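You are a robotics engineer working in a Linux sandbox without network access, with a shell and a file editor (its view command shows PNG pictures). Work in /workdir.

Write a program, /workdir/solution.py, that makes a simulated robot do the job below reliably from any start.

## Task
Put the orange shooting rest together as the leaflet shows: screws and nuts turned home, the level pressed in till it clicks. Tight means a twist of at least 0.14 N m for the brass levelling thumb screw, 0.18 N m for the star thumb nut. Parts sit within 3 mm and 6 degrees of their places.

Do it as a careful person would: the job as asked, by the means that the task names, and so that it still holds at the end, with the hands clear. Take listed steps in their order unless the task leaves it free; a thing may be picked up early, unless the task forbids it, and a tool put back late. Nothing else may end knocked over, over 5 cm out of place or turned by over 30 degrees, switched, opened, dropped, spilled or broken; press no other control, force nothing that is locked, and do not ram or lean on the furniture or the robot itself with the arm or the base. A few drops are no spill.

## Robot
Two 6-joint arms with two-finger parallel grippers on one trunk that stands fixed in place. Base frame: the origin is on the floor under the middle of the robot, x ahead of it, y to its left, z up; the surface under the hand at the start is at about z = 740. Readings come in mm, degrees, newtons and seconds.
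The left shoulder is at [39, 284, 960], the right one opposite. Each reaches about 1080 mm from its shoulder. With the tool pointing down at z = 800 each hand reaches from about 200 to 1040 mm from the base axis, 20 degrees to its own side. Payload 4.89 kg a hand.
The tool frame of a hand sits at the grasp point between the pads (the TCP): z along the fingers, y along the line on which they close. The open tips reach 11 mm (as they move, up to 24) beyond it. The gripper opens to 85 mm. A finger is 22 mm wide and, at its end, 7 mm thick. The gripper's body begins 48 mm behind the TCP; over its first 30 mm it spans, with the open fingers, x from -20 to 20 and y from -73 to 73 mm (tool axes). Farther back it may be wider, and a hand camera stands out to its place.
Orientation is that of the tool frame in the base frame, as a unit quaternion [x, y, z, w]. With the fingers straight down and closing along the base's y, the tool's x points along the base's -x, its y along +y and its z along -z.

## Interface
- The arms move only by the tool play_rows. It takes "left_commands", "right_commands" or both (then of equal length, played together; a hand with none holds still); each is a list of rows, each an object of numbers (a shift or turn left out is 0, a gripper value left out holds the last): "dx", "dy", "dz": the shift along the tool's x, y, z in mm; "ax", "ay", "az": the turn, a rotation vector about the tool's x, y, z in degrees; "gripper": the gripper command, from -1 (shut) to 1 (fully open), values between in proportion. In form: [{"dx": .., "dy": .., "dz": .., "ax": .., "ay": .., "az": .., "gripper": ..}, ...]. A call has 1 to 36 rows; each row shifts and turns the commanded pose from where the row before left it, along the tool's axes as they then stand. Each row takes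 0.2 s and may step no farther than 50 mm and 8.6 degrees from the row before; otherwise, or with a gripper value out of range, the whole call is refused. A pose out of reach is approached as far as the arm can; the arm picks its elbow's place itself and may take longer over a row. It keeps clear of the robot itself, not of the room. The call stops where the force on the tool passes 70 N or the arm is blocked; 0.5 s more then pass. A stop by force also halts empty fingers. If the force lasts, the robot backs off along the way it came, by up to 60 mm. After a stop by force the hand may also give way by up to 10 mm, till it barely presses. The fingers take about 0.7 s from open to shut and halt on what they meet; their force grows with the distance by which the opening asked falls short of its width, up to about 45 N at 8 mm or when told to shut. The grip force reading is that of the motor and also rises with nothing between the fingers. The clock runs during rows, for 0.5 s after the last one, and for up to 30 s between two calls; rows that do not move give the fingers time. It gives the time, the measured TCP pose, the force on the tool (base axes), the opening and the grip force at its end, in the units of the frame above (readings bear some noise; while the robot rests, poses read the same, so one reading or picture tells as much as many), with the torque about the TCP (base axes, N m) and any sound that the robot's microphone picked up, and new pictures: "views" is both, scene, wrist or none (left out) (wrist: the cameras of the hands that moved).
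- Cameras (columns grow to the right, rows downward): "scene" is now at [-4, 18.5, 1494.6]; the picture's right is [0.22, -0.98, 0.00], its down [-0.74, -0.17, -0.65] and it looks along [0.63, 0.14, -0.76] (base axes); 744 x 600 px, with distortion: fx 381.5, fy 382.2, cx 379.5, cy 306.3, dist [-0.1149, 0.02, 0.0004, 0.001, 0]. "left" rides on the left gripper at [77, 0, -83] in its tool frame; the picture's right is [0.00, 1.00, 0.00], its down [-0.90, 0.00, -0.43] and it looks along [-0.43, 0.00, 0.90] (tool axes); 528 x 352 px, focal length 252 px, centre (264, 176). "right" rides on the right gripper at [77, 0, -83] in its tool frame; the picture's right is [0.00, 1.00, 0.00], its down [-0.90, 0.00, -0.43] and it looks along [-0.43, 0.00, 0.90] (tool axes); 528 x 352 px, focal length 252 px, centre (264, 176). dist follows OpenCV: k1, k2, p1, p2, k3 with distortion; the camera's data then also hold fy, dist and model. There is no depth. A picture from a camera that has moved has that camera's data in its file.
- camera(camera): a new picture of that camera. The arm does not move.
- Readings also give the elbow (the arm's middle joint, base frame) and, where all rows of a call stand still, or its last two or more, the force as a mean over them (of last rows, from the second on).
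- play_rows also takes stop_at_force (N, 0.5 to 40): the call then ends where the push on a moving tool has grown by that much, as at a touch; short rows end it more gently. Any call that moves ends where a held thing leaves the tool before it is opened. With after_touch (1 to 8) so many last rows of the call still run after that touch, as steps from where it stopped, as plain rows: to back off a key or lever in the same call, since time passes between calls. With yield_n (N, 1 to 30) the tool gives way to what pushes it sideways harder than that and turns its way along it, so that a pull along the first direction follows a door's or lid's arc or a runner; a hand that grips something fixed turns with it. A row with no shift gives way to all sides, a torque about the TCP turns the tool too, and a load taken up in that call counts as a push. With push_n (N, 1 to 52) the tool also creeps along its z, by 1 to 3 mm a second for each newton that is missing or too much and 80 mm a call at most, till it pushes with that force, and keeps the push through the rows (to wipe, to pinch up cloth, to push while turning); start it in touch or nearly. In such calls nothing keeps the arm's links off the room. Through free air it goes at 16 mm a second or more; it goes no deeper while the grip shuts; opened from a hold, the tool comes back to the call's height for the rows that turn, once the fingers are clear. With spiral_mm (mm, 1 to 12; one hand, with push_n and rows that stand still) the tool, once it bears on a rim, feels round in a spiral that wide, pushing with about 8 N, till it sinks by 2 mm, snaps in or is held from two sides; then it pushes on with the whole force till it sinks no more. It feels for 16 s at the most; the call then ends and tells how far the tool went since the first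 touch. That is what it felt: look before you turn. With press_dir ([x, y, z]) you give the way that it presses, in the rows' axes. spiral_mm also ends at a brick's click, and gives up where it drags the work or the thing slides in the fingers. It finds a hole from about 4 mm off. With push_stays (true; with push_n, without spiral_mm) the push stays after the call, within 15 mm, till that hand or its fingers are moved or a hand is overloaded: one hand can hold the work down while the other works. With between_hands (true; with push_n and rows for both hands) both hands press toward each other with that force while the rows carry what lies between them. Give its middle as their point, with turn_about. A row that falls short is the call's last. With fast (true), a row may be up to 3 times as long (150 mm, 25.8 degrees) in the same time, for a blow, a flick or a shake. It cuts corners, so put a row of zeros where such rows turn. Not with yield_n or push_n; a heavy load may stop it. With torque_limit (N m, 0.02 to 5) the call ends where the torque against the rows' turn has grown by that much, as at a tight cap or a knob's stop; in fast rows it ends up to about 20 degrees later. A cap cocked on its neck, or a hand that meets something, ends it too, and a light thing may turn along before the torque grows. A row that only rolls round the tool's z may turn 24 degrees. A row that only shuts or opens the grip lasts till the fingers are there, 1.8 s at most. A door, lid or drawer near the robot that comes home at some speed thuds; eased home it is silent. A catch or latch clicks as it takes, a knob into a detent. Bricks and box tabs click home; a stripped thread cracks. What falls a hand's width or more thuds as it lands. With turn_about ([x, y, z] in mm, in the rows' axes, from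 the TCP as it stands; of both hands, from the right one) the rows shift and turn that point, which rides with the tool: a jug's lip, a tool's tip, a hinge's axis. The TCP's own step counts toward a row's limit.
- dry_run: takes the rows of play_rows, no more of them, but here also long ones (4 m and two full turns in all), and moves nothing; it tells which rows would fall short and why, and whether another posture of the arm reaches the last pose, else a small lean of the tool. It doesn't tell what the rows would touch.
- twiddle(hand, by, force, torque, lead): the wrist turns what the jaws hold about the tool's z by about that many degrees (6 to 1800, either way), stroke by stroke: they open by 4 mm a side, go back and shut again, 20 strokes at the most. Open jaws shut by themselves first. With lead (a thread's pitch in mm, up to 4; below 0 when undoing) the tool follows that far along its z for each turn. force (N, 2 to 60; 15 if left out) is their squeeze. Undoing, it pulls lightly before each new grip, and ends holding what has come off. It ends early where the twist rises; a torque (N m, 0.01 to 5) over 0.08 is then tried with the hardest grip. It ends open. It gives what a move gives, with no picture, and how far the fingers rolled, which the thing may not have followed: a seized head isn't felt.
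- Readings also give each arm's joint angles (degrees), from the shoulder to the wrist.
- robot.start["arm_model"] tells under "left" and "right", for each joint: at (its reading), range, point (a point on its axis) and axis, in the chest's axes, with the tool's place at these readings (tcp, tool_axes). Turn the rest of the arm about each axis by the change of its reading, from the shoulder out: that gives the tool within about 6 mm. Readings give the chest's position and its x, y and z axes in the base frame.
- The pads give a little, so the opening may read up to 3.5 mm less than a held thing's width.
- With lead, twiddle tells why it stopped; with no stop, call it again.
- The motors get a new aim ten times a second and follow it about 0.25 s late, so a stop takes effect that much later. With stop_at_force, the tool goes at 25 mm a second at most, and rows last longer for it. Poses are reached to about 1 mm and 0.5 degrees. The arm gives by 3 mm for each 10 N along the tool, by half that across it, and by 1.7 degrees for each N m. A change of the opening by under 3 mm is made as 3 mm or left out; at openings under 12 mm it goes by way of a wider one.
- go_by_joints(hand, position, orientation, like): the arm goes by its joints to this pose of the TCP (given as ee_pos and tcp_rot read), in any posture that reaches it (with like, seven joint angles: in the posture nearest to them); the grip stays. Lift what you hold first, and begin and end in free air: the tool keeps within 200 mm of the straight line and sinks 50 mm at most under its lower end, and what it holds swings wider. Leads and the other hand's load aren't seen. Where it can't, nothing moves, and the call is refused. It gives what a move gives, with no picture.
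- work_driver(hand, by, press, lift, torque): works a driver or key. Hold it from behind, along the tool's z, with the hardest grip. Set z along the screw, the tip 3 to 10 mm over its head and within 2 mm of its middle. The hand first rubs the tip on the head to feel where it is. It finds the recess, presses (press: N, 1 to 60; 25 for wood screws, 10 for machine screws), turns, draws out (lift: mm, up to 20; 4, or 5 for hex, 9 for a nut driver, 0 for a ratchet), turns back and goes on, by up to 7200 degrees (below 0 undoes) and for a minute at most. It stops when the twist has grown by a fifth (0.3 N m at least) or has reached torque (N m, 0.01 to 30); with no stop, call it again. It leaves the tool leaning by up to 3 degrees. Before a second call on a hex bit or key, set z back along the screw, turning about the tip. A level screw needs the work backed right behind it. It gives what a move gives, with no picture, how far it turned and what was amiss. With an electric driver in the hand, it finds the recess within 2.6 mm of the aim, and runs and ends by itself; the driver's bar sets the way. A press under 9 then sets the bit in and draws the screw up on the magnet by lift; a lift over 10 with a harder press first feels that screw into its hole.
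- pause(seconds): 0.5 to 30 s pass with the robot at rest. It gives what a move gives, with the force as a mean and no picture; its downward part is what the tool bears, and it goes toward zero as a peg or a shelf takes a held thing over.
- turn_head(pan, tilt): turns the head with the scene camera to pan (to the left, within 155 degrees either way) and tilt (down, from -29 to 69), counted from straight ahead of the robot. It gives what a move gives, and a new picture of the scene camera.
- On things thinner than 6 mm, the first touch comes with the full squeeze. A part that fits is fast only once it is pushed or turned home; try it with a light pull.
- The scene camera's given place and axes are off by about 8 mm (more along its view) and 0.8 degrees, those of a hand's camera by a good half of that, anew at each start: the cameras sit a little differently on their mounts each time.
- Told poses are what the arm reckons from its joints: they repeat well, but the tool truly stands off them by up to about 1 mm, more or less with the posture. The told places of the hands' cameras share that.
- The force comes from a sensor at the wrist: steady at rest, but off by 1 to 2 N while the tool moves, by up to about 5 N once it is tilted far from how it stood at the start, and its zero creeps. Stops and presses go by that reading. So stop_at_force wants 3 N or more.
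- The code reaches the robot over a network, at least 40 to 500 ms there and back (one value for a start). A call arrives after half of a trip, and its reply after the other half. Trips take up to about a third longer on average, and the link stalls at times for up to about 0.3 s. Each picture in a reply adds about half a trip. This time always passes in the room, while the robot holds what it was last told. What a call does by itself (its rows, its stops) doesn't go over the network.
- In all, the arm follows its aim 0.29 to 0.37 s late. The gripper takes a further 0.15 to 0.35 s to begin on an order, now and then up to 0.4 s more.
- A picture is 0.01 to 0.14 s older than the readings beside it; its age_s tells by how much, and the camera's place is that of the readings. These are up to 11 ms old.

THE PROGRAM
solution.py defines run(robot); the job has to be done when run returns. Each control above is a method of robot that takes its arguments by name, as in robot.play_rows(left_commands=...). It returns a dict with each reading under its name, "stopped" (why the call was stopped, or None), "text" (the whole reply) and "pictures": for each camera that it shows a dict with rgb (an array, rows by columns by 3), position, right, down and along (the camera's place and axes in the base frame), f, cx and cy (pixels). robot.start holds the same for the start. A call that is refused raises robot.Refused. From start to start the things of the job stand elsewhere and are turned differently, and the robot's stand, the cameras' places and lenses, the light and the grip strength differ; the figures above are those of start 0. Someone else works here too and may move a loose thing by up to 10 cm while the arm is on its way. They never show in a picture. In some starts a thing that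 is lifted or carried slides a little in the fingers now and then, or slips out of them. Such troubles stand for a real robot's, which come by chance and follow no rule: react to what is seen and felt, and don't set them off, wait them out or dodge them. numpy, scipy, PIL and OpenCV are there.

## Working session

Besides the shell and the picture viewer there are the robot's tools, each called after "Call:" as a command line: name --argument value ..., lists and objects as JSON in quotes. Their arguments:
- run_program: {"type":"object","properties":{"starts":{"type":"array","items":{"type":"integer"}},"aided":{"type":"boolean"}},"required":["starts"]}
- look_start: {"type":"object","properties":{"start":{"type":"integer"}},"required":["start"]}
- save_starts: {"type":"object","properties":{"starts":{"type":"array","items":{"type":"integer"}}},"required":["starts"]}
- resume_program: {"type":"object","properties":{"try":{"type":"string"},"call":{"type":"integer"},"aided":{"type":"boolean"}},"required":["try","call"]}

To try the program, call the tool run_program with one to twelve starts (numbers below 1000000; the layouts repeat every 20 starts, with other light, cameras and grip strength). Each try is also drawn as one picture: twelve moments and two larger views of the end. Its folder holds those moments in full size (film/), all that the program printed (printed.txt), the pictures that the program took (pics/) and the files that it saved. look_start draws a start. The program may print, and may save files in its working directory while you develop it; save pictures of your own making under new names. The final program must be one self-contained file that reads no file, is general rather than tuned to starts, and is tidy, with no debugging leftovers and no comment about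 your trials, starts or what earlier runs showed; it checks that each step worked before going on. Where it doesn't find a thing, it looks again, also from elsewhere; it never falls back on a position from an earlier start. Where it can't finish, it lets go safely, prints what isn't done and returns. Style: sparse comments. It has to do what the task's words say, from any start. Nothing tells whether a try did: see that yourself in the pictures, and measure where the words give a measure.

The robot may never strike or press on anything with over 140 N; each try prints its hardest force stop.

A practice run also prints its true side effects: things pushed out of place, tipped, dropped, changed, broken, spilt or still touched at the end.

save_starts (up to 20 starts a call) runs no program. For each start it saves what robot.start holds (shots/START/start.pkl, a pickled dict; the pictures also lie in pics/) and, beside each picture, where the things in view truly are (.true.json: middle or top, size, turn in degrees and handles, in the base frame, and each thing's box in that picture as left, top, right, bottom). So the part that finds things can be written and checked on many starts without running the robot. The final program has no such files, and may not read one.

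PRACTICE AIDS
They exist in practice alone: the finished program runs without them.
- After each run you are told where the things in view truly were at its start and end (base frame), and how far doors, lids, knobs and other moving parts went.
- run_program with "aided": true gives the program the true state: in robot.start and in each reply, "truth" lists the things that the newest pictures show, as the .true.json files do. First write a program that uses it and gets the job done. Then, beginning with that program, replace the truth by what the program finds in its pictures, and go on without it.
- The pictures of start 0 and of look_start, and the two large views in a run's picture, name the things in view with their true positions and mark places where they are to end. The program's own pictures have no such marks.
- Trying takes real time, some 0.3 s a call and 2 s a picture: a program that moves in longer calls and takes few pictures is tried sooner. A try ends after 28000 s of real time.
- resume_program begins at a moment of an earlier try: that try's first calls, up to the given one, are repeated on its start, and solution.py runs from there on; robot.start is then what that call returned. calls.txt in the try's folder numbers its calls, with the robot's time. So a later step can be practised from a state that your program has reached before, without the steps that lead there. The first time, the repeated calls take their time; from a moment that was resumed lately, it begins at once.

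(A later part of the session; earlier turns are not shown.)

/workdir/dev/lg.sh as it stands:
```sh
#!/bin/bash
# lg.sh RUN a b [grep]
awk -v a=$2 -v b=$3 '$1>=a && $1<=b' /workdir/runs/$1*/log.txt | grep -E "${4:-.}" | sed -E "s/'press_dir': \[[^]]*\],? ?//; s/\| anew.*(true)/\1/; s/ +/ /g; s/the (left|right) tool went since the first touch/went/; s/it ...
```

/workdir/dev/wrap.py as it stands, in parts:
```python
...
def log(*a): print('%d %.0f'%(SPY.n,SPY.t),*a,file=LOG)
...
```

Call:
run_program --starts '[1,2,3,6,8,17]' --aided true

```text
start 1: the program ran to its end; ended at 1370 s after 521 calls; force stops 0; side effects: none; picture: runs/018_start1/film.png
truly, at the start (base frame, mm): brass thrust ring middle [580.0, 235.0, 764.0], turned -90.0 degrees; height wheel middle [590.0, 355.0, 767.0], turned -90.0 degrees; square column middle [726.0, 182.0, 799.0], turned -96.0 degrees; black bag cradle middle [694.0, -314.0, 782.0], turned 116.0 degrees; red tipped stop pin middle [710.0, 365.0, 798.0], turned -90.0 degrees; steel side jaw middle [413.0, -3.0, 760.0], turned 139.0 degrees; white nylon washer middle [545.0, -365.0, 765.0], turned -90.0 degrees; steel side jaw middle [454.0, -259.0, 766.0], turned 15.0 degrees; white nylon washer middle [490.0, -365.0, 765.0], turned -90.0 degrees; leather sand bag middle [656.0, -144.0, 780.0], turned 179.0 degrees; brass levelling thumb screw middle [418.0, 317.0, 751.0], turned -90.0 degrees; brass levelling thumb screw middle [413.0, 377.0, 751.0], turned -100.0 degrees; brass levelling thumb screw middle [447.0, 155.0, 756.0], turned 106.0 degrees; round spirit level middle [406.0, 206.0, 749.0], turned 158.0 degrees; star thumb nut middle [455.0, 197.0, 768.0], turned -93.0 degrees;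 star thumb nut middle [430.0, -135.0, 756.0], turned 169.0 degrees
truly, at the end (base frame, mm): brass thrust ring middle [625.0, 19.0, 810.0], turned -106.0 degrees; height wheel middle [625.0, 9.0, 819.0], turned -91.0 degrees; square column middle [625.0, 19.0, 823.0], turned -90.0 degrees; black bag cradle middle [652.0, 19.0, 869.0], turned -91.0 degrees; red tipped stop pin middle [701.0, 18.0, 918.0], turned -105.0 degrees; steel side jaw middle [627.0, 84.0, 892.0], turned 89.0 degrees; steel side jaw middle [624.0, -46.0, 892.0], turned -90.0 degrees; white nylon washer middle [626.0, 87.0, 883.0], turned 18.0 degrees; leather sand bag middle [625.0, 19.0, 906.0], turned -91.0 degrees; brass levelling thumb screw middle [418.0, 317.0, 751.0], turned -90.0 degrees; brass levelling thumb screw middle [413.0, 377.0, 751.0], turned -100.0 degrees; brass levelling thumb screw middle [448.0, 154.0, 756.0], turned 111.0 degrees; round spirit level middle [406.0, 206.0, 749.0], turned 158.0 degrees; star thumb nut middle [626.0, 87.0, 901.0], turned -97.0 degrees; star thumb nut middle [624.0, -49.0, 901.0], turned 156.0 degrees; patch tin middle [515.0, 640.0, 767.0], turned -90.0 degrees

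start 2: the program ran to its end; ended at 1257 s after 429 calls; force stops 0; side effects: none; picture: runs/018_start2/film.png
truly, at the start (base frame, mm): brass thrust ring middle [730.0, 335.0, 764.0], turned -90.0 degrees; height wheel middle [740.0, 455.0, 767.0], turned -90.0 degrees; square column middle [801.0, 344.0, 799.0], turned 27.0 degrees; black bag cradle middle [840.0, -267.0, 784.0], turned 172.0 degrees; red tipped stop pin middle [860.0, 465.0, 798.0], turned -90.0 degrees; steel side jaw middle [584.0, -144.0, 762.0], turned -3.0 degrees; white nylon washer middle [695.0, -265.0, 765.0], turned -90.0 degrees; steel side jaw middle [561.0, -243.0, 754.0], turned -164.0 degrees; white nylon washer middle [640.0, -265.0, 765.0], turned -90.0 degrees; leather sand bag middle [825.0, -60.0, 780.0], turned 0.0 degrees; brass levelling thumb screw middle [557.0, 474.0, 751.0], turned -98.0 degrees; brass levelling thumb screw middle [570.0, 220.0, 755.0], turned -99.0 degrees; brass levelling thumb screw middle [564.0, 499.0, 755.0], turned -2.0 degrees; round spirit level middle [550.0, 25.0, 749.0], turned -72.0 degrees; star thumb nut middle [567.0, 292.0, 756.0], turned 28.0 degrees; star thumb nut middle [587.0, 102.0, 756.0], turned 48.0 degrees
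truly, at the end (base frame, mm): brass thrust ring middle [775.0, 119.0, 810.0], turned -98.0 degrees; height wheel middle [775.0, 110.0, 819.0], turned -91.0 degrees; square column middle [775.0, 120.0, 823.0], turned 0.0 degrees; black bag cradle middle [802.0, 121.0, 869.0], turned -90.0 degrees; red tipped stop pin middle [851.0, 120.0, 918.0], turned -120.0 degrees; steel side jaw middle [775.0, 186.0, 892.0], turned 90.0 degrees; steel side jaw middle [774.0, 56.0, 892.0], turned -91.0 degrees; leather sand bag middle [775.0, 121.0, 906.0], turned -90.0 degrees; brass levelling thumb screw middle [557.0, 474.0, 751.0], turned -98.0 degrees; brass levelling thumb screw middle [570.0, 220.0, 755.0], turned -99.0 degrees; brass levelling thumb screw middle [564.0, 499.0, 755.0], turned -2.0 degrees; round spirit level middle [550.0, 25.0, 749.0], turned -72.0 degrees; star thumb nut middle [775.0, 53.0, 901.0], turned 14.0 degrees; star thumb nut middle [775.0, 189.0, 901.0], turned 50.0 degrees; patch tin middle [665.0, 740.0, 767.0], turned -90.0 degrees; brass rod guide middle [665.0, 645.0, 767.0], turned -90.0 degrees

start 3: the program ran to its end; ended at 2288 s after 1031 calls; force stops 0; side effects: none; picture: runs/018_start3/film.png
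truly, at the start (base frame, mm): brass thrust ring middle [630.0, 285.0, 764.0], turned -90.0 degrees; height wheel middle [640.0, 405.0, 767.0], turned -90.0 degrees; square column middle [734.0, 242.0, 799.0], turned -17.0 degrees; black bag cradle middle [782.0, -318.0, 781.0], turned -147.0 degrees; red tipped stop pin middle [760.0, 415.0, 798.0], turned -90.0 degrees; steel side jaw middle [589.0, -251.0, 766.0], turned -121.0 degrees; white nylon washer middle [595.0, -315.0, 765.0], turned -90.0 degrees; steel side jaw middle [470.0, -63.0, 761.0], turned 148.0 degrees; white nylon washer middle [540.0, -315.0, 765.0], turned -90.0 degrees; leather sand bag middle [725.0, -110.0, 780.0], turned 0.0 degrees; brass levelling thumb screw middle [544.0, 281.0, 767.0], turned -65.0 degrees; brass levelling thumb screw middle [436.0, 119.0, 751.0], turned -91.0 degrees; brass levelling thumb screw middle [433.0, 415.0, 751.0], turned -99.0 degrees; round spirit level middle [453.0, 186.0, 749.0], turned -51.0 degrees; star thumb nut middle [442.0, 46.0, 756.0], turned -135.0 degrees; star thumb nut middle [496.0, -161.0, 768.0], turned 130.0 degrees
truly, at the end (base frame, mm): brass thrust ring middle [676.0, 70.0, 810.0], turned -105.0 degrees; height wheel middle [676.0, 60.0, 819.0], turned -91.0 degrees; square column middle [675.0, 70.0, 823.0], turned -1.0 degrees; black bag cradle middle [703.0, 69.0, 869.0], turned -91.0 degrees; red tipped stop pin middle [761.0, 60.0, 931.0], turned -128.0 degrees; steel side jaw middle [674.0, 5.0, 892.0], turned -92.0 degrees; white nylon washer middle [677.0, 139.0, 883.0], turned -2.0 degrees; steel side jaw middle [677.0, 135.0, 892.0], turned 89.0 degrees; white nylon washer middle [673.0, 2.0, 883.0], turned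 -2.0 degrees; leather sand bag middle [676.0, 69.0, 906.0], turned 88.0 degrees; brass levelling thumb screw middle [547.0, 282.0, 767.0], turned 24.0 degrees; brass levelling thumb screw middle [436.0, 119.0, 751.0], turned -91.0 degrees; brass levelling thumb screw middle [433.0, 415.0, 751.0], turned -99.0 degrees; round spirit level middle [453.0, 186.0, 749.0], turned -51.0 degrees; star thumb nut middle [677.0, 138.0, 901.0], turned -165.0 degrees; star thumb nut middle [674.0, 2.0, 901.0], turned 85.0 degrees
FAILED

start 6: the program ran to its end; ended at 2264 s after 1057 calls; force stops 0; side effects: none; picture: runs/018_start6/film.png
truly, at the start (base frame, mm): brass thrust ring middle [580.0, 285.0, 764.0], turned -90.0 degrees; height wheel middle [590.0, 405.0, 767.0], turned -90.0 degrees; square column middle [656.0, 259.0, 799.0], turned -114.0 degrees; black bag cradle middle [738.0, -269.0, 781.0], turned -54.0 degrees; red tipped stop pin middle [710.0, 415.0, 798.0], turned -90.0 degrees; steel side jaw middle [430.0, -168.0, 762.0], turned -156.0 degrees; white nylon washer middle [545.0, -315.0, 765.0], turned -90.0 degrees; steel side jaw middle [385.0, -331.0, 754.0], turned 160.0 degrees; white nylon washer middle [490.0, -315.0, 765.0], turned -90.0 degrees; leather sand bag middle [675.0, -110.0, 780.0], turned 0.0 degrees; brass levelling thumb screw middle [528.0, 407.0, 766.0], turned 3.0 degrees; brass levelling thumb screw middle [415.0, 219.0, 751.0], turned 179.0 degrees; brass levelling thumb screw middle [512.0, 283.0, 767.0], turned -56.0 degrees; round spirit level middle [420.0, 389.0, 749.0], turned -179.0 degrees; star thumb nut middle [511.0, -112.0, 768.0], turned -152.0 degrees; star thumb nut middle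 [386.0, -278.0, 754.0], turned 63.0 degrees
truly, at the end (base frame, mm): brass thrust ring middle [624.0, 69.0, 810.0], turned -105.0 degrees; height wheel middle [625.0, 60.0, 819.0], turned -90.0 degrees; square column middle [625.0, 70.0, 823.0], turned -90.0 degrees; black bag cradle middle [653.0, 69.0, 869.0], turned -90.0 degrees; red tipped stop pin middle [710.0, 415.0, 798.0], turned -90.0 degrees; steel side jaw middle [626.0, 134.0, 892.0], turned 90.0 degrees; white nylon washer middle [627.0, 138.0, 883.0], turned -1.0 degrees; steel side jaw middle [625.0, 5.0, 892.0], turned -91.0 degrees; white nylon washer middle [625.0, 2.0, 883.0], turned -1.0 degrees; leather sand bag middle [675.0, -110.0, 780.0], turned 0.0 degrees; brass levelling thumb screw middle [528.0, 407.0, 766.0], turned 3.0 degrees; brass levelling thumb screw middle [415.0, 219.0, 751.0], turned 179.0 degrees; brass levelling thumb screw middle [512.0, 283.0, 767.0], turned -56.0 degrees; round spirit level middle [420.0, 389.0, 749.0], turned -179.0 degrees; star thumb nut middle [626.0, 138.0, 901.0], turned -165.0 degrees; star thumb nut middle [626.0, 51.0, 894.0], turned 31.0 degrees
FAILED

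start 8: the program ran to its end; ended at 1184 s after 403 calls; force stops 0; side effects: none; picture: runs/018_start8/film.png
truly, at the start (base frame, mm): brass thrust ring middle [680.0, 335.0, 764.0], turned -90.0 degrees; height wheel middle [690.0, 455.0, 767.0], turned -90.0 degrees; square column middle [800.0, 340.0, 803.0], turned -90.0 degrees; black bag cradle middle [803.0, -290.0, 784.0], turned -147.0 degrees; red tipped stop pin middle [810.0, 465.0, 798.0], turned -90.0 degrees; steel side jaw middle [491.0, -261.0, 754.0], turned 72.0 degrees; white nylon washer middle [645.0, -265.0, 765.0], turned -90.0 degrees; steel side jaw middle [513.0, -163.0, 754.0], turned -59.0 degrees; white nylon washer middle [590.0, -265.0, 765.0], turned -90.0 degrees; leather sand bag middle [808.0, -91.0, 780.0], turned -77.0 degrees; brass levelling thumb screw middle [489.0, 460.0, 755.0], turned 86.0 degrees; brass levelling thumb screw middle [478.0, 360.0, 751.0], turned -106.0 degrees; brass levelling thumb screw middle [517.0, 434.0, 754.0], turned 134.0 degrees; round spirit level middle [534.0, 299.0, 749.0], turned 19.0 degrees; star thumb nut middle [482.0, 28.0, 756.0], turned 40.0 degrees; star thumb nut middle [583.0, -125.0, 768.0], turned 114.0 degrees
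truly, at the end (base frame, mm): brass thrust ring middle [726.0, 119.0, 810.0], turned -105.0 degrees; height wheel middle [725.0, 110.0, 819.0], turned -90.0 degrees; square column middle [725.0, 120.0, 823.0], turned -91.0 degrees; black bag cradle middle [752.0, 119.0, 869.0], turned -92.0 degrees; red tipped stop pin middle [801.0, 117.0, 918.0], turned -123.0 degrees; steel side jaw middle [722.0, 55.0, 892.0], turned -92.0 degrees; steel side jaw middle [727.0, 184.0, 892.0], turned 88.0 degrees; leather sand bag middle [726.0, 119.0, 906.0], turned -92.0 degrees; brass levelling thumb screw middle [489.0, 460.0, 755.0], turned 86.0 degrees; brass levelling thumb screw middle [478.0, 360.0, 751.0], turned -106.0 degrees; brass levelling thumb screw middle [517.0, 434.0, 754.0], turned 134.0 degrees; round spirit level middle [534.0, 299.0, 749.0], turned 19.0 degrees; star thumb nut middle [727.0, 188.0, 901.0], turned 49.0 degrees; star thumb nut middle [723.0, 52.0, 901.0], turned 85.0 degrees; patch tin middle [615.0, 740.0, 767.0], turned -90.0 degrees; brass rod guide middle [615.0, 645.0, 767.0], turned -90.0 degrees

start 17: the program ran to its end; ended at 1698 s after 695 calls; force stops 0; side effects: none; picture: runs/018_start17/film.png
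truly, at the start (base frame, mm): brass thrust ring middle [730.0, 285.0, 764.0], turned -90.0 degrees; height wheel middle [740.0, 405.0, 767.0], turned -90.0 degrees; square column middle [797.0, 287.0, 799.0], turned 162.0 degrees; black bag cradle middle [845.0, -277.0, 781.0], turned 177.0 degrees; red tipped stop pin middle [860.0, 415.0, 798.0], turned -90.0 degrees; steel side jaw middle [698.0, -372.0, 763.0], turned 48.0 degrees; white nylon washer middle [695.0, -315.0, 765.0], turned -90.0 degrees; steel side jaw middle [580.0, -337.0, 762.0], turned 121.0 degrees; white nylon washer middle [640.0, -315.0, 765.0], turned -90.0 degrees; leather sand bag middle [776.0, -113.0, 780.0], turned 178.0 degrees; brass levelling thumb screw middle [649.0, 349.0, 779.0], turned -178.0 degrees; brass levelling thumb screw middle [608.0, 283.0, 767.0], turned -116.0 degrees; brass levelling thumb screw middle [597.0, 134.0, 756.0], turned -151.0 degrees; round spirit level middle [537.0, 199.0, 749.0], turned -46.0 degrees; star thumb nut middle [526.0, 43.0, 756.0], turned 83.0 degrees; star thumb nut middle [585.0, 209.0, 756.0], turned 113.0 degrees
truly, at the end (base frame, mm): brass thrust ring middle [775.0, 69.0, 810.0], turned -106.0 degrees; height wheel middle [775.0, 60.0, 819.0], turned -90.0 degrees; square column middle [775.0, 70.0, 823.0], turned -179.0 degrees; black bag cradle middle [803.0, 70.0, 869.0], turned -89.0 degrees; red tipped stop pin middle [931.0, 67.0, 784.0], turned -58.0 degrees; steel side jaw middle [777.0, 5.0, 892.0], turned -91.0 degrees; white nylon washer middle [775.0, 138.0, 883.0], turned 2.0 degrees; steel side jaw middle [775.0, 135.0, 892.0], turned 91.0 degrees; white nylon washer middle [778.0, 2.0, 883.0], turned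 -1.0 degrees; leather sand bag middle [776.0, 70.0, 906.0], turned -90.0 degrees; brass levelling thumb screw middle [714.0, 350.0, 775.0], turned 0.0 degrees; brass levelling thumb screw middle [596.0, 135.0, 756.0], turned 120.0 degrees; round spirit level middle [537.0, 199.0, 749.0], turned -46.0 degrees; star thumb nut middle [777.0, 2.0, 901.0], turned 15.0 degrees; star thumb nut middle [774.0, 138.0, 901.0], turned 120.0 degrees; shooting rest leaflet middle [1014.0, 70.0, 873.0], turned -90.0 degrees
FAILED
```

```bash
cd /workdir; head -12 /tmp/mon.txt | cut -c1-250; cat > dev/sum.sh <<'E'
#!/bin/bash
for d in /workdir/runs/$1*; do echo "$(basename $d): $(grep '===' $d/log.txt | tail -1)"; grep -E "TROUBLE|Error|Trouble:|REFUSED|heard: (thud|crack)|limit at" $d/log.txt | awk '{k=$0; sub(/^[0-9]+ [0-9]+ /,"",k); if(k!=p) print "   " $0; p=k}' | cut -c1-130 | head -${N:-8}; done
E
chmod +x dev/sum.sh; dev/sum.sh 018
```

```text
21:16:37
Mem:            3984         773        3135          13         298        3210
21:17:17
Mem:            3984         974        2910          13         323        3010
21:17:57
Mem:            3984        1944        1920          13         342        2040
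21:18:37
Mem:            3984        2368        1489          13         350        1616
018_start1: 520 1364 === checkpoint step 16 call 520 pics 123 cpu 62
   63 117 TROUBLE the washer cannot be put there as it is held
   98 169 TROUBLE there is no way to grip the washer
   127 215 TROUBLE there is no way to grip the ring
   358 685 TROUBLE there is no way to grip the washer
018_start17: 472 1288 === checkpoint step 15 call 472 pics 104 cpu 62
   665 1642 TROUBLE there is no way to grip the pin
   <run_path>.Trouble: the pin would not go into its place
018_start2: 428 1250 === checkpoint step 16 call 428 pics 101 cpu 47
018_start3: 380 1082 === checkpoint step 15 call 380 pics 88 cpu 48
   503 1296 TROUBLE the pin is nowhere to be seen
   <run_path>.Trouble: the pin would not go into its place
018_start6: 329 855 === checkpoint step 13 call 329 pics 84 cpu 52
   166 334 TROUBLE there is no way to grip the jaw
   373 937 TROUBLE the nut sits badly in the fingers
   423 1063 TROUBLE the nut slipped out of the fingers
   519 1239 TROUBLE the nut is nowhere to be seen
   637 1458 TROUBLE there is no way to grip the nut
   737 1656 TROUBLE the nut is nowhere to be seen
   <run_path>.Trouble: the nut would not go into its place
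018_start8: 402 1178 === checkpoint step 16 call 402 pics 94 cpu 44
```

```bash
cd /workdir && W=170 dev/lg.sh 018_start2 240 430 'MOVE|SEATED|twid|height|turned|push|SLID|TROUB|still' ; echo; W=170 dev/lg.sh 018_start3 380 440 'MOVE|SEATED|twid|height|turned|push|SLID|TROUB|still|study|guide'; echo;  W=170 dev/lg.sh 018_start17 472 520 'MOVE|SEATED|twid|height|turned|push|SLID|TROUB|still|study|guide'
```

```text
242 510 SEATED jaw [ 1.6 -66.2 126.9] tilt 1 yaw 90 misfit 1.2 1.4 [ 0.8 -0.6 0. ] true d[1.2 0.8 1.6] tilt 0/1 yaw -90
248 527 MOVE washer left w 20 lean 0 tilt 1>0 from [-134.8 -385. 12.4] tilt 1 yaw 0 to [ 0.5 68.9 130.5] tilt 0 yaw -90 
262 567 still washer q 0.59 [-0.3 0.2 -0.2] [ 0. 0.3 -0. ] true d[0.3 0.4 1.1] tilt 1/0 yaw -134
266 576 height -1.2 5.6 16.6
273 589 SEATED washer [ 0.7 68.8 130.6] tilt 1 yaw 0 misfit 0.6 0.7 [0.6 0.2 0.1] true d[0.4 1.3 1.9] tilt 0/1 yaw -134
278 604 MOVE washer right w 20 lean 0 tilt 2>0 from [ -80.1 -385.1 12.3] tilt 2 yaw 0 to [ 0.3 -66.6 130.5] tilt 0 yaw 90 
291 630 still washer q 0.39 [-0. -0.7 -0. ] [ 0. 0.3 -0. ] true d[0. 0.7 2. ] tilt 2/0 yaw -59
293 637 height 0.4 5.6 16.6
300 649 SEATED washer [ 1.3 -67.1 130. ] tilt 0 yaw 0 misfit 1.0 0.0 [ 0.8 -0.4 0.3] true d[1. 0.4 1.3] tilt 0/0 yaw -58
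305 666 MOVE nut left w 26 lean 0 tilt 1>0 from [-187.6 -18.4 -12. ] tilt 1 yaw -43 to [ -0.2 68.1 133.3] tilt 0 yaw -90 
318 691 still nut q 0.50 [ 0.1 -0.1 0.1] [ 0.1 0. -0.1] true d[2.3 0.6 1. ] tilt 1/0 yaw 74
321 697 height 5.5 6 13.6
322 748 . twid l 0 {'hand': 'left', 'by': 720, 'force': 20, 'torque': 0.25, 'lead': 1.0} [776. 187.7 941.1] F [0.2 0.1 0.4] gap 41.5 fingers rolled: 720.0 | strokes: 6
324 809 . twid l 0 {'hand': 'left', 'by': 720, 'force': 20, 'torque': 0.25, 'lead': 1.0} [776.3 187.2 939.7] F [-0.3 0.1 0.6] gap 41.5 fingers rolled: 720.0 | strokes: 6
326 877 . twid l 0 {'hand': 'left', 'by': 720, 'force': 20, 'torque': 0.25, 'lead': 1.0} [776.7 187.3 937.8] F [-0.2 0.2 0.5] gap 42.0 fingers rolled: 720.0 | strokes: 6
328 892 . twid l 0 {'hand': 'left', 'by': 720, 'force': 20, 'torque': 0.25, 'lead': 1.0} [776.7 188.3 936. ] F [0.2 0.3 0.6] gap 42.0 fingers rolled: 9.0 | strokes: 2 | s
330 895 turned 2250.0 5.5 True
335 901 SEATED nut [ 0.9 68.1 133.2] tilt 2 yaw -42 misfit 0.5 23.8 [ 0.4 0.2 -0.3] true d[1.2 0.1 1.5] tilt 0/2 yaw 50
339 908 MOVE nut left w 26 lean 0 tilt 1>0 from [-207.7 172.2 -12. ] tilt 1 yaw 9 to [ 0.3 -67.5 133.4] tilt 0 yaw 90 
352 934 still nut q 0.40 [0.1 1.3 0.1] [-0.5 0.2 -0.1] true d[1.6 0. 1. ] tilt 2/1 yaw 37
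352 934 SLID? nut q 0.49 [-0. 1.5 0.5] [-1.5 0.4 -0.3] true d[1.6 0.5 0.6] tilt 2/2 yaw 37
356 941 height 6.0 6 13.6
357 994 . twid l 0 {'hand': 'left', 'by': 720, 'force': 20, 'torque': 0.25, 'lead': 1.0} [775.6 53.2 941.2] F [-0.3 0.3 0.4] gap 42.0 fingers rolled: 720.0 | strokes: 6
359 1049 . twid l 0 {'hand': 'left', 'by': 720, 'force': 20, 'torque': 0.25, 'lead': 1.0} [775.1 53.3 941.2] F [-0.2 0.2 0.4] gap 42.0 fingers rolled: 720.0 | strokes: 6
361 1116 . twid l 0 {'hand': 'left', 'by': 720, 'force': 20, 'torque': 0.25, 'lead': 1.0} [774. 53.7 938. ] F [-0.3 -0.3 0.8] gap 42.0 fingers rolled: 720.0 | strokes: 6
363 1131 . twid l 0 {'hand': 'left', 'by': 720, 'force': 20, 'torque': 0.25, 'lead': 1.0} [775.7 52.8 936. ] F [-0.3 0.1 0.6] gap 42.5 fingers rolled: 9.0 | strokes: 2 | 
365 1134 turned 2250.0 6.0 True
370 1140 SEATED nut [ -1.5 -68.3 133.3] tilt 3 yaw -7 misfit 0.5 24.4 [-0.6 0.2 0. ] true d[1.9 0.7 1.6] tilt 0/3 yaw 14
374 1149 MOVE bag left w 50 lean 15 tilt 15>15 from [ 50.3 -180.5 1.9] tilt 1 yaw 0 to [ -1. 0.4 127.1] tilt 0 yaw 90 
388 1179 still bag q 0.35 [ 0.3 -0.3 0.3] [-0.1 0.5 0.3] true d[-0.1 1.2 7.8] tilt 1/1 yaw -90
388 1179 SLID? bag q 0.53 [1.1 0.6 8.4] [ 0.1 -2. 0.3] true d[ 0.7 0.1 -0.2] tilt 1/2 yaw -90
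391 1182 still bag q 0.54 [-0.5 0.3 -0.3] [-0. -0. 0.1] true d[ 1.1 -0.9 -0. ] tilt 2/0 yaw -90
391 1182 SLID? bag q 0.59 [-0.7 0.3 -1.1] [-0.1 1.9 0.1] true d[ 1.1 -1.1 0.8] tilt 2/2 yaw -90
394 1190 height 10.8 0 28
395 1191 . play l 2 {'push_n': 7, 'yield_n': 2} [774.6 126.2 932.5] F [-1.2 -2.9 1.8] gap 49.7 
395 1191 height 8.6
402 1200 SEATED bag [ 0.3 0.2 127.5] tilt 1 yaw 90 misfit 1.2 1.2 [-0.9 -0.6 1. ] true d[1.8 0. 1.5] tilt 0/1 yaw -90
406 1207 MOVE pin left w 18 lean 0 tilt 1>0 from [ 85.1 345.7 5.7] tilt 1 yaw 0 to [ 75.1 0.8 125.9] tilt 0 yaw -0 
419 1234 still pin q 0.47 [0.4 0.7 0.3] [0.3 0.1 0. ] true d[0.5 0.7 1.9] tilt 1/0 yaw -120
421 1241 height -1.9 0 18
428 1250 SEATED pin [ 76.4 1.1 125.3] tilt 0 yaw 0 misfit 1.0 0.9 [ 1.2 0.8 -0.8] true d[0.7 1.5 1.8] tilt 0/0 yaw -120

380 1082 study bag kept 1758 0.58 [ -0.4 -0.8 127.3] tilt 2 yaw 87 true d[ 1.4 -0.8 1.5] tilt 0/2 yaw 87
380 1082 guide [ 0.1 -0.1 0.5] [0. 0. 0.]
380 1082 guide [-0. 0.1 0.1] [ 0.1 -0.1 -0. ]
380 1082 SEATED bag [ -0.4 -0.8 127.3] tilt 2 yaw 87 misfit 1.7 1.9 [-1.6 0.1 0. ] true d[ 1.4 -0.8 1.5] tilt 0/2 yaw 87
384 1089 study pin kept 335 0.63 [ 84.8 345.7 5.7] tilt 0 yaw 0 true d[1.3 0.4 2.3] tilt 0/0 yaw -90
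384 1089 MOVE pin left w 18 lean 0 tilt 0>0 from [ 84.8 345.7 5.7] tilt 0 yaw 0 to [ 75. -2.4 127.3] tilt 0 yaw -2 
398 1115 still pin q 0.36 [-0.2 -0.2 -0.2] [-0.1 0.2 -0. ] true d[1.2 0.1 2.9] tilt 1/0 yaw -122
398 1115 guide [ 0.5 0.2 -0.1] [-0. 0. 0.]
398 1115 guide [ 0.2 -0. 0.1] [-0.2 -0.3 0. ]
401 1123 height -3.1 0 18
408 1132 study pin kept 218 0.53 [ 77. -1.8 125.2] tilt 0 yaw 0 true d[1.9 0.1 1.8] tilt 0/0 yaw -122
408 1132 guide [-0.5 0.5 0.7] [-0.1 0. 0.4]
408 1132 guide [-0. 0.4 0.3] [-0.3 -0.1 0.3]
408 1132 SEATED pin [ 77. -1.8 125.2] tilt 0 yaw 0 misfit 3.9 0.6 [ 1.8 -0.4 -3.1] true d[1.9 0.1 1.8] tilt 0/0 yaw -122
408 1132 MOVE pin left w 18 lean 0 tilt 0>1 from [ 77. -1.8 125.2] tilt 0 yaw 0 to [ 75.2 -1.4 128.2] tilt 1 yaw -2 
419 1150 still pin q 0.40 [0. 0.6 0. ] [0.5 0.1 0. ] true d[1.4 0.6 1.6] tilt 1/1 yaw -125
419 1150 guide [ 0.7 -0.2 -0.2] [ 0. 0. -0.2]
419 1150 guide [0.2 0.5 0.1] [ 0.4 -0.3 0.2]
421 1155 height 14.3 0 18
422 1156 . play l 2 {'push_n': 7, 'yield_n': 2} [751.1 68.6 984.1] F [0.4 0.8 4.8] gap 17.5 
422 1156 height 13.9
429 1165 study pin kept -170 -0.33 [ 77.6 -0.7 142.5] tilt 1 yaw 0 true d[-7.6 9.5 6.1] tilt 19/1 yaw -128
431 1168 study pin kept -272 -0.36 [ 77.3 -0.6 143.2] tilt 1 yaw 0 true d[-8.2 9.8 6.9] tilt 19/1 yaw -128

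472 1288 study bag kept 1842 0.61 [ 0.3 -0.3 127.6] tilt 0 yaw 89 true d[-0.5 0.2 0.6] tilt 0/0 yaw -91
472 1288 guide [-0.8 -0.3 -0.6] [0.2 0. 0.8]
472 1288 guide [-0.2 0.2 0.3] [ 1.1 -0.5 0.7]
472 1288 SEATED bag [ 0.3 -0.3 127.6] tilt 0 yaw 89 misfit 0.9 1.5 [-0.2 -0.9 0.4] true d[-0.5 0.2 0.6] tilt 0/0 yaw -91
476 1294 study pin kept 377 0.71 [ 85.3 345.5 5.2] tilt 0 yaw -0 true d[-0.5 0.7 0.6] tilt 0/0 yaw -90
476 1294 MOVE pin left w 18 lean 15 tilt 15>15 from [ 85.3 345.5 5.2] tilt 0 yaw 0 to [ 74.9 0.1 126.6] tilt 1 yaw 0 
489 1320 still pin q 0.48 [-0.1 -0. -0.1] [ 1.1 0.2 -0.3] true d[ 0.4 0.2 -0.1] tilt 1/1 yaw -120
489 1320 guide [-0.5 0.5 0. ] [ 0. -0. 0.]
489 1320 guide [ 0.1 -0.2 0.2] [-0.5 -0.4 -0.1]
493 1326 height 15.3 0 18
494 1344 . play l 2 {'push_n': 8, 'spiral_mm': 4} [847.5 69. 961.3] F [-0.2 0.5 1.9] gap 17.6 went: [3.0, -2.4, -20.8] | STOP2 sank
494 1344 height -5.6
501 1353 study pin kept 241 0.59 [ 77.5 -0.2 124.7] tilt 0 yaw 0 true d[-0.3 1. 0.1] tilt 0/0 yaw -119
501 1353 guide [ 1.5 0.2 -0. ] [0. 0.1 0.1]
501 1353 guide [ 0.1 -0.1 0.2] [-0.3 -0.1 -0. ]
501 1353 SEATED pin [ 77.5 -0.2 124.7] tilt 0 yaw 0 misfit 2.8 0.2 [ 1.4 -0.7 -2.3] true d[-0.3 1. 0.1] tilt 0/0 yaw -119
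501 1353 MOVE pin left w 18 lean 15 tilt 15>15 from [ 77.5 -0.2 124.7] tilt 0 yaw 0 to [ 76.2 0.5 127. ] tilt 0 yaw 0 
514 1373 still pin q 0.51 [-0.4 0.6 -0.3] [ 0.1 -0. -0. ] true d[-0.1 0.3 -0.3] tilt 0/0 yaw -119
514 1373 guide [-0.1 -0.4 0.2] [ 0.1 0. -0.2]
514 1373 guide [ 0.1 -0. 0.2] [ 0.2 -0.2 -0. ]
516 1377 height 14.1 0 18
517 1378 . play l 2 {'push_n': 7, 'yield_n': 2} [845.9 71.2 974.5] F [-0.3 0. -0.3] gap 17.1 
517 1378 height 7.1
```

```bash
cd /workdir && W=200 dev/lg.sh 018_start6 329 440 ; echo;  W=170 dev/lg.sh 018_start6 155 185 'MOVE|study|TROU'; echo; W=170 dev/lg.sh 018_start1 46 135 'MOVE|study|TROU|height|gap|still|SLID'
```

```text
329 855 study nut kept 166 0.32 [ 1.2 68.1 132.9] tilt 1 yaw -94 true d[-0.1 -0. 1.3] tilt 0/1 yaw -165
329 855 guide [ 0. 0.1 -0. ] [0. 0. 0.]
329 855 guide [ 0. -0. 0.1] [ 0. 0.3 -0. ]
329 855 SEATED nut [ 1.7 67.9 131.6] tilt 1 yaw -38 misfit 1.8 20.1 [ 0.4 0.8 -1.6] true d[ 1.7 -0.2 0. ] tilt 0/1 yaw -165
329 855 === checkpoint step 13 call 329 pics 84 cpu 52
334 867 study nut kept 413 0.65 [-223. -355.9 2.4] tilt 91 yaw 64 true d[1.3 1. 2. ] tilt 90/91 yaw 63
334 867 MOVE nut right w 33 lean 0 tilt 15>18 from [-223. -355.9 2.4] tilt 91 yaw 64 to [-104.7 -175.3 12. ] tilt 90 yaw -90 
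337 876 reach nut q 0.73 [ 0.1 0. -0.2] true d[1.5 1.2 1.9] tilt 90/91 yaw 63
345 889 . play r 1 [ 389.9 -273.1 773.9] F [-1. 0. 1.8] gap 32.6 
348 895 still nut q 0.66 [ 0.7 -0. 0.5] [-0.4 -0.5 -0.1] true d[0.8 0.1 2. ] tilt 89/90 yaw 41
351 899 . play r 19 {'stop_at_force': 4.0} [504.7 -96.7 786.3] F [ 1.2 -0.4 1. ] gap 32.6 STOP6 touch
351 899 height 2.3 0.0 0.0
358 908 study nut kept 432 0.70 [-104.5 -174.2 13.7] tilt 90 yaw -167 true d[0.4 1.1 1.7] tilt 90/90 yaw 45
358 908 MOVE nut right w 28 lean 60 tilt 30>60 from [-104.5 -174.2 13.7] tilt 90 yaw -167 to [-120. -160. -0.] tilt 0 yaw 0 
361 913 reach nut q 0.69 [ 0.7 -1. -0.3] true d[1.1 0.1 1.2] tilt 90/91 yaw 45
369 926 . play r 1 [492.9 -77.4 784.3] F [-0.4 -0.2 1.8] gap 27.9 
373 937 still nut q -0.05 [0.1 0.1 0.1] [-0.1 -0. -0. ] true d[ 1.6 -0.7 0.8] tilt 2/0 yaw -56
373 937 TROUBLE the nut sits badly in the fingers
377 956 . play r 19 {'stop_at_force': 4.0} [497. -72.7 790.7] F [-1.3 -0.1 2. ] gap 27.9 STOP9 touch
377 956 height 0.3 0.0 0.0
384 968 study nut kept 371 0.64 [-118.8 -159. -0.8] tilt 1 yaw 116 true d[-0.8 1.8 0.6] tilt 0/1 yaw 134
384 968 MOVE nut right w 26 lean 0 tilt 1>1 from [-118.8 -159. -0.8] tilt 1 yaw 116 to [ 0.9 -67.7 133. ] tilt 1 yaw 90 
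387 973 reach nut q 0.63 [ 0.6 -0.3 -0.3] true d[-0.3 1.4 0.3] tilt 0/1 yaw 134
396 987 . play r 1 [504.8 -86.6 800.7] F [-0.5 -0.2 1.8] gap 27.9 
399 993 still nut q 0.42 [0.1 1.7 0.1] [-0.3 0.4 -0. ] true d[0.5 1.3 0.5] tilt 2/1 yaw 106
399 993 SLID? nut q 0.51 [-0.1 2.1 0.6] [-0.7 0.9 0.4] true d[ 0.6 1.8 -0. ] tilt 2/1 yaw 106
399 993 guide [-0.3 0.8 0. ] [-0. -0. 0.]
399 993 guide [-0.1 0.1 0.1] [-0.1 -0.4 -0. ]
402 999 . play r 30 {'stop_at_force': 4.0} [625.8 4.4 944.8] F [-0.5 -0.2 2.3] gap 27.9 STOP13 touch
402 999 height 10.2 6 13.6
403 1000 . play r 2 {'push_n': 7, 'yield_n': 2} [625.6 4.3 944.5] F [ 0.4 -2. 6. ] gap 27.9 
403 1000 height 9.9
404 1021 . twid r 0 {'hand': 'right', 'by': 720, 'force': 20, 'torque': 0.25, 'lead': 1.0} [626.3 4. 940.8] F [-0.6 0.1 1.4] gap 0.0 fingers rolled: 120.0 | strokes: 2 | stopped: the grip shut on noth
405 1023 . twid r 0 {'hand': 'right', 'by': 720, 'force': 20, 'torque': 0.25, 'lead': 1.0} [626.3 4. 940.8] F [-0.4 0.2 1.7] gap 0.0 fingers rolled: 0.0 | strokes: 0 | stopped: the jaws are shut, and 
406 1026 . twid r 0 {'hand': 'right', 'by': 720, 'force': 20, 'torque': 0.25, 'lead': 1.0} [626.3 4. 940.8] F [-0.1 0.6 1.3] gap 0.0 fingers rolled: 0.0 | strokes: 0 | stopped: the jaws are shut, and 
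407 1028 . twid r 0 {'hand': 'right', 'by': 720, 'force': 20, 'torque': 0.25, 'lead': 1.0} [626.3 4. 940.8] F [-0.6 0. 1.4] gap 0.0 fingers rolled: 0.0 | strokes: 0 | stopped: the jaws are shut, and h
408 1030 . twid r 0 {'hand': 'right', 'by': 720, 'force': 20, 'torque': 0.25, 'lead': 1.0} [626.3 4. 940.8] F [-0.7 0.2 1.5] gap 0.0 fingers rolled: 0.0 | strokes: 0 | stopped: the jaws are shut, and 
409 1032 . twid r 0 {'hand': 'right', 'by': 720, 'force': 20, 'torque': 0.25, 'lead': 1.0} [626.3 4. 940.8] F [-0.4 0.2 1.2] gap 0.0 fingers rolled: 0.0 | strokes: 0 | stopped: the jaws are shut, and 
410 1035 . twid r 0 {'hand': 'right', 'by': 720, 'force': 20, 'torque': 0.25, 'lead': 1.0} [626.3 4. 940.8] F [-0.4 0. 1.6] gap 0.0 fingers rolled: 0.0 | strokes: 0 | stopped: the jaws are shut, and h
411 1037 . twid r 0 {'hand': 'right', 'by': 720, 'force': 20, 'torque': 0.25, 'lead': 1.0} [626.3 4. 940.8] F [-0.4 0.1 1.8] gap 0.0 fingers rolled: 0.0 | strokes: 0 | stopped: the jaws are shut, and 
412 1039 . twid r 0 {'hand': 'right', 'by': 720, 'force': 20, 'torque': 0.25, 'lead': 1.0} [626.3 4. 940.8] F [-0.7 0. 1.6] gap 0.0 fingers rolled: 0.0 | strokes: 0 | stopped: the jaws are shut, and h
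413 1042 . twid r 0 {'hand': 'right', 'by': 720, 'force': 20, 'torque': 0.25, 'lead': 1.0} [626.3 4. 940.8] F [-0.5 0.1 1.6] gap 0.0 fingers rolled: 0.0 | strokes: 0 | stopped: the jaws are shut, and 
414 1044 . twid r 0 {'hand': 'right', 'by': 720, 'force': 20, 'torque': 0.25, 'lead': 1.0} [626.3 4. 940.8] F [-0.5 0. 1.5] gap 0.0 fingers rolled: 0.0 | strokes: 0 | stopped: the jaws are shut, and h
415 1046 . twid r 0 {'hand': 'right', 'by': 720, 'force': 20, 'torque': 0.25, 'lead': 1.0} [626.3 4. 940.8] F [-0.6 0.3 1.3] gap 0.0 fingers rolled: 0.0 | strokes: 0 | stopped: the jaws are shut, and 
416 1048 . twid r 0 {'hand': 'right', 'by': 720, 'force': 20, 'torque': 0.25, 'lead': 1.0} [626.3 4. 940.8] F [-0.2 0.2 1.6] gap 0.0 fingers rolled: 0.0 | strokes: 0 | stopped: the jaws are shut, and 
417 1051 . twid r 0 {'hand': 'right', 'by': 720, 'force': 20, 'torque': 0.25, 'lead': 1.0} [626.3 4. 940.8] F [-0.3 0.3 1.5] gap 0.0 fingers rolled: 0.0 | strokes: 0 | stopped: the jaws are shut, and 
418 1053 . twid r 0 {'hand': 'right', 'by': 720, 'force': 20, 'torque': 0.25, 'lead': 1.0} [626.3 4. 940.8] F [-0.2 0. 1.6] gap 0.0 fingers rolled: 0.0 | strokes: 0 | stopped: the jaws are shut, and h
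419 1055 . twid r 0 {'hand': 'right', 'by': 720, 'force': 20, 'torque': 0.25, 'lead': 1.0} [626.3 4. 940.8] F [-0.3 -0.2 1.6] gap 0.0 fingers rolled: 0.0 | strokes: 0 | stopped: the jaws are shut, and
420 1057 . twid r 0 {'hand': 'right', 'by': 720, 'force': 20, 'torque': 0.25, 'lead': 1.0} [626.3 4. 940.8] F [-0.2 0.3 1.5] gap 0.0 fingers rolled: 0.0 | strokes: 0 | stopped: the jaws are shut, and 
421 1060 . twid r 0 {'hand': 'right', 'by': 720, 'force': 20, 'torque': 0.25, 'lead': 1.0} [626.3 4. 940.8] F [-0.1 0.1 2. ] gap 0.0 fingers rolled: 0.0 | strokes: 0 | stopped: the jaws are shut, and 
422 1062 . twid r 0 {'hand': 'right', 'by': 720, 'force': 20, 'torque': 0.25, 'lead': 1.0} [626.3 4. 940.8] F [-0.4 0. 1.4] gap 0.0 fingers rolled: 0.0 | strokes: 0 | stopped: the jaws are shut, and h
423 1063 TROUBLE the nut slipped out of the fingers
428 1069 study nut kept -212 -0.50 [ -1.3 -67.6 1.5] tilt 1 yaw 91 true d[ -2.4 -46.8 -123.1] tilt 180/1 yaw 31
439 1091 study nut kept -37 -0.15 [21.9 6.3 30.7] tilt 175 yaw 119 true d[ 20.7 25.8 -126.9] tilt 180/175 yaw 31

160 319 study cradle kept 2010 0.57 [ 0.4 -0.2 88.3] tilt 0 yaw 0 true d[-0.4 0.5 1.2] tilt 0/0 yaw -90
166 334 study jaw kept -719 -0.56 [-192.9 -240.6 -3.7] tilt 17 yaw 18 true d[ 35.7 -80.7 9.1] tilt 0/17 yaw 179
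166 334 TROUBLE there is no way to grip the jaw
170 340 study jaw kept 67 0.25 [-149.3 -236.6 -18.3] tilt 23 yaw -179 true d[ 73.9 -77.9 -7.4] tilt 0/23 yaw 179
172 346 study jaw kept 122 0.27 [-149.9 -236.9 -18.8] tilt 23 yaw 180 true d[ 73.3 -78.2 -7.9] tilt 0/23 yaw 179
182 362 study jaw kept 1276 0.83 [-233.5 -157.9 -11.9] tilt 1 yaw -1 true d[-0.7 0.9 1. ] tilt 0/1 yaw 179
182 362 MOVE jaw left w 50 lean 0 tilt 1>0 from [-233.5 -157.9 -11.9] tilt 1 yaw -1 to [ -0.1 67.6 126.6] tilt 0 yaw -90 

50 96 study washer kept 203 0.65 [ -79.7 -385. 12.3] tilt 3 yaw -0 true d[-0.5 -0.2 0.8] tilt 0/3 yaw -90
50 96 MOVE washer right w 20 lean 0 tilt 3>0 from [ -79.7 -385. 12.3] tilt 3 yaw 0 to [ -60. -320. -0.] tilt 0 yaw 0 
60 113 . play r 1 [ 543.7 -364.2 786.5] F [-1.3 1.4 -0.3] gap 18.6 
63 117 still washer q 0.07 [-0.5 -0.2 -0.4] [ 0. 0.3 -0. ] true d[-0.9 0.3 -0.1] tilt 3/0 yaw -66
63 117 SLID? washer q 0.24 [-0.6 -0.5 -0.8] [-0.1 4.9 0. ] true d[-0.9 -0. 0.4] tilt 3/5 yaw -66
63 117 TROUBLE the washer cannot be put there as it is held
67 125 . play r 23 {'stop_at_force': 4.0} [ 541.7 -364. 786. ] F [0. 0.9 1.1] gap 18.2 STOP12 touch
67 125 height 0.7 0.0 5
74 134 study washer kept 208 0.68 [ -79.5 -385. 11.9] tilt 0 yaw 0 true d[-0.4 -0.3 0.4] tilt 0/0 yaw -81
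74 134 MOVE washer right w 20 lean 0 tilt 0>0 from [ -79.5 -385. 11.9] tilt 0 yaw 0 to [ -60. -320. -0.] tilt 0 yaw 0 
86 152 . play r 1 [ 544.1 -364.9 786.5] F [0.1 0. 0.5] gap 18.6 
89 157 still washer q 0.18 [-0. 0.2 -0. ] [-0. 0.5 -0. ] true d[-0.3 -0.5 -0.3] tilt 2/1 yaw -66
89 157 SLID? washer q 0.24 [-0. 0.3 0. ] [ 0.2 3.3 -0. ] true d[-0.3 -0.3 -0.4] tilt 2/3 yaw -66
91 160 . play r 19 {'stop_at_force': 4.0} [ 564. -300.1 776.4] F [ 0.2 -1. 0.7] gap 18.6 STOP6 touch
91 160 height 1.9 4 0.0
98 169 study washer kept 200 0.70 [ -60.1 -320.3 -0.1] tilt 0 yaw 0 true d[-0.9 -0.6 0.3] tilt 0/0 yaw -68
98 169 TROUBLE there is no way to grip the washer
103 180 study ring kept 916 0.81 [-44.9 215.4 10.4] tilt 1 yaw 0 true d[-0.5 0.2 0.4] tilt 0/1 yaw -90
103 180 MOVE ring left w 54 lean 0 tilt 1>0 from [-44.9 215.4 10.4] tilt 1 yaw 0 to [-60. 140. 0.] tilt 0 yaw 0 
113 197 . play l 1 [580. 234.6 780.5] F [0.2 0.4 0.3] gap 54.0 
116 202 still ring q 0.75 [ 0.1 -0.4 0.1] [ 0.3 -0. -0. ] true d[-0.1 0.3 -0. ] tilt 1/0 yaw -105
120 206 . play l 19 {'stop_at_force': 4.0} [564.5 159.2 772.4] F [-0.1 0.5 0.7] gap 54.0 STOP5 touch
120 206 height 2.3 4 0.0
127 215 study ring kept 915 0.83 [-60.4 139.5 -0.2] tilt 0 yaw -0 true d[-0. 0.3 -0.2] tilt 0/0 yaw -105
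127 215 TROUBLE there is no way to grip the ring
127 215 TROUBLE there is no way to grip the ring
127 215 TROUBLE there is no way to grip the ring
131 221 study ring kept 903 0.82 [-60.3 139.3 -0. ] tilt 0 yaw 1 true d[ 0.1 -0. -0.1] tilt 0/0 yaw -105
131 221 MOVE ring left w 54 lean 0 tilt 0>0 from [-60.3 139.3 -0. ] tilt 0 yaw 0 to [ 0. 0. 56.] tilt 0 yaw -0 
51 107 study ring kept 928 0.80 [-45. 214.8 10.5] tilt 1 yaw 0 true d[-0.7 0.2 0.2] tilt 0/1 yaw -90
51 107 MOVE ring left w 54 lean 0 tilt 1>0 from [-45. 214.8 10.5] tilt 1 yaw 0 to [ 0. 0. 56.] tilt 0 yaw -0 
61 124 . play l 1 [730. 285.5 780.7] F [-1. 0.5 2.9] gap 54.0 
64 131 still ring q 0.76 [0.4 0.5 0.3] [0.2 0. 0. ] true d[-0.7 1.3 0.5] tilt 1/0 yaw -105
67 138 . play l 32 {'stop_at_force': 4.0} [774.8 69.6 828. ] F [-0.5 0.4 0.7] gap 54.0 STOP22 touch
67 138 height 1.7 4 16
74 146 study ring kept 679 0.73 [ 0.4 -0.5 56.4] tilt 0 yaw -1 true d[-0.5 0.8 0.1] tilt 0/0 yaw -105
78 153 study wheel kept 1018 0.66 [-35.2 344.7 8.4] tilt 1 yaw 0 true d[-0.8 -0.5 0.2] tilt 0/1 yaw -90
78 153 MOVE wheel left w 52 lean 0 tilt 1>0 from [-35.2 344.7 8.4] tilt 1 yaw 0 to [ 0.2 0.1 59.9] tilt 0 yaw 0 
88 171 . play l 1 [735.6 417.7 783.3] F [-0.3 0.3 0.3] gap 52.1 
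91 179 still wheel q 0.61 [-0.3 0.7 -0.2] [-0. -0.7 0.2] true d[-0.5 0.1 0.5] tilt 0/1 yaw -90
95 187 . play l 29 {'stop_at_force': 4.0} [770.4 72.9 835.4] F [-0.6 0.8 0.8] gap 52.1 STOP19 touch
95 187 height 0.5 0 12
102 195 study wheel kept 1104 0.69 [ 0.2 0.2 60.6] tilt 0 yaw -0 true d[-0.6 0. 0.3] tilt 0/0 yaw -90
106 201 study column kept 705 0.61 [ 21.6 217.2 0.5] tilt 0 yaw -18 true d[-0.8 0.4 0.1] tilt 0/0 yaw 162
106 201 MOVE column left w 18 lean 0 tilt 0>0 from [ 21.6 217.2 0.5] tilt 0 yaw -18 to [ 0.6 0.1 24.1] tilt 0 yaw 0 
116 218 . play l 1 [796.5 287.6 846.8] F [-0.7 0.3 -0.3] gap 17.9 
119 225 still column q 0.71 [-0.5 0.3 -0.4] [-0.1 -0. -0.1] true d[-0.4 0.7 -1.1] tilt 0/0 yaw 180
124 239 . play l 23 {'stop_at_force': 4.0} [773.8 70.3 871. ] F [ 0.1 0.5 -1.8] gap 17.9 STOP14 touch
124 239 height 0.2 0 48
131 248 study column kept 661 0.73 [ 0.4 0.1 24.1] tilt 0 yaw -0 true d[-0.5 0.5 -0.4] tilt 0/0 yaw 180
```

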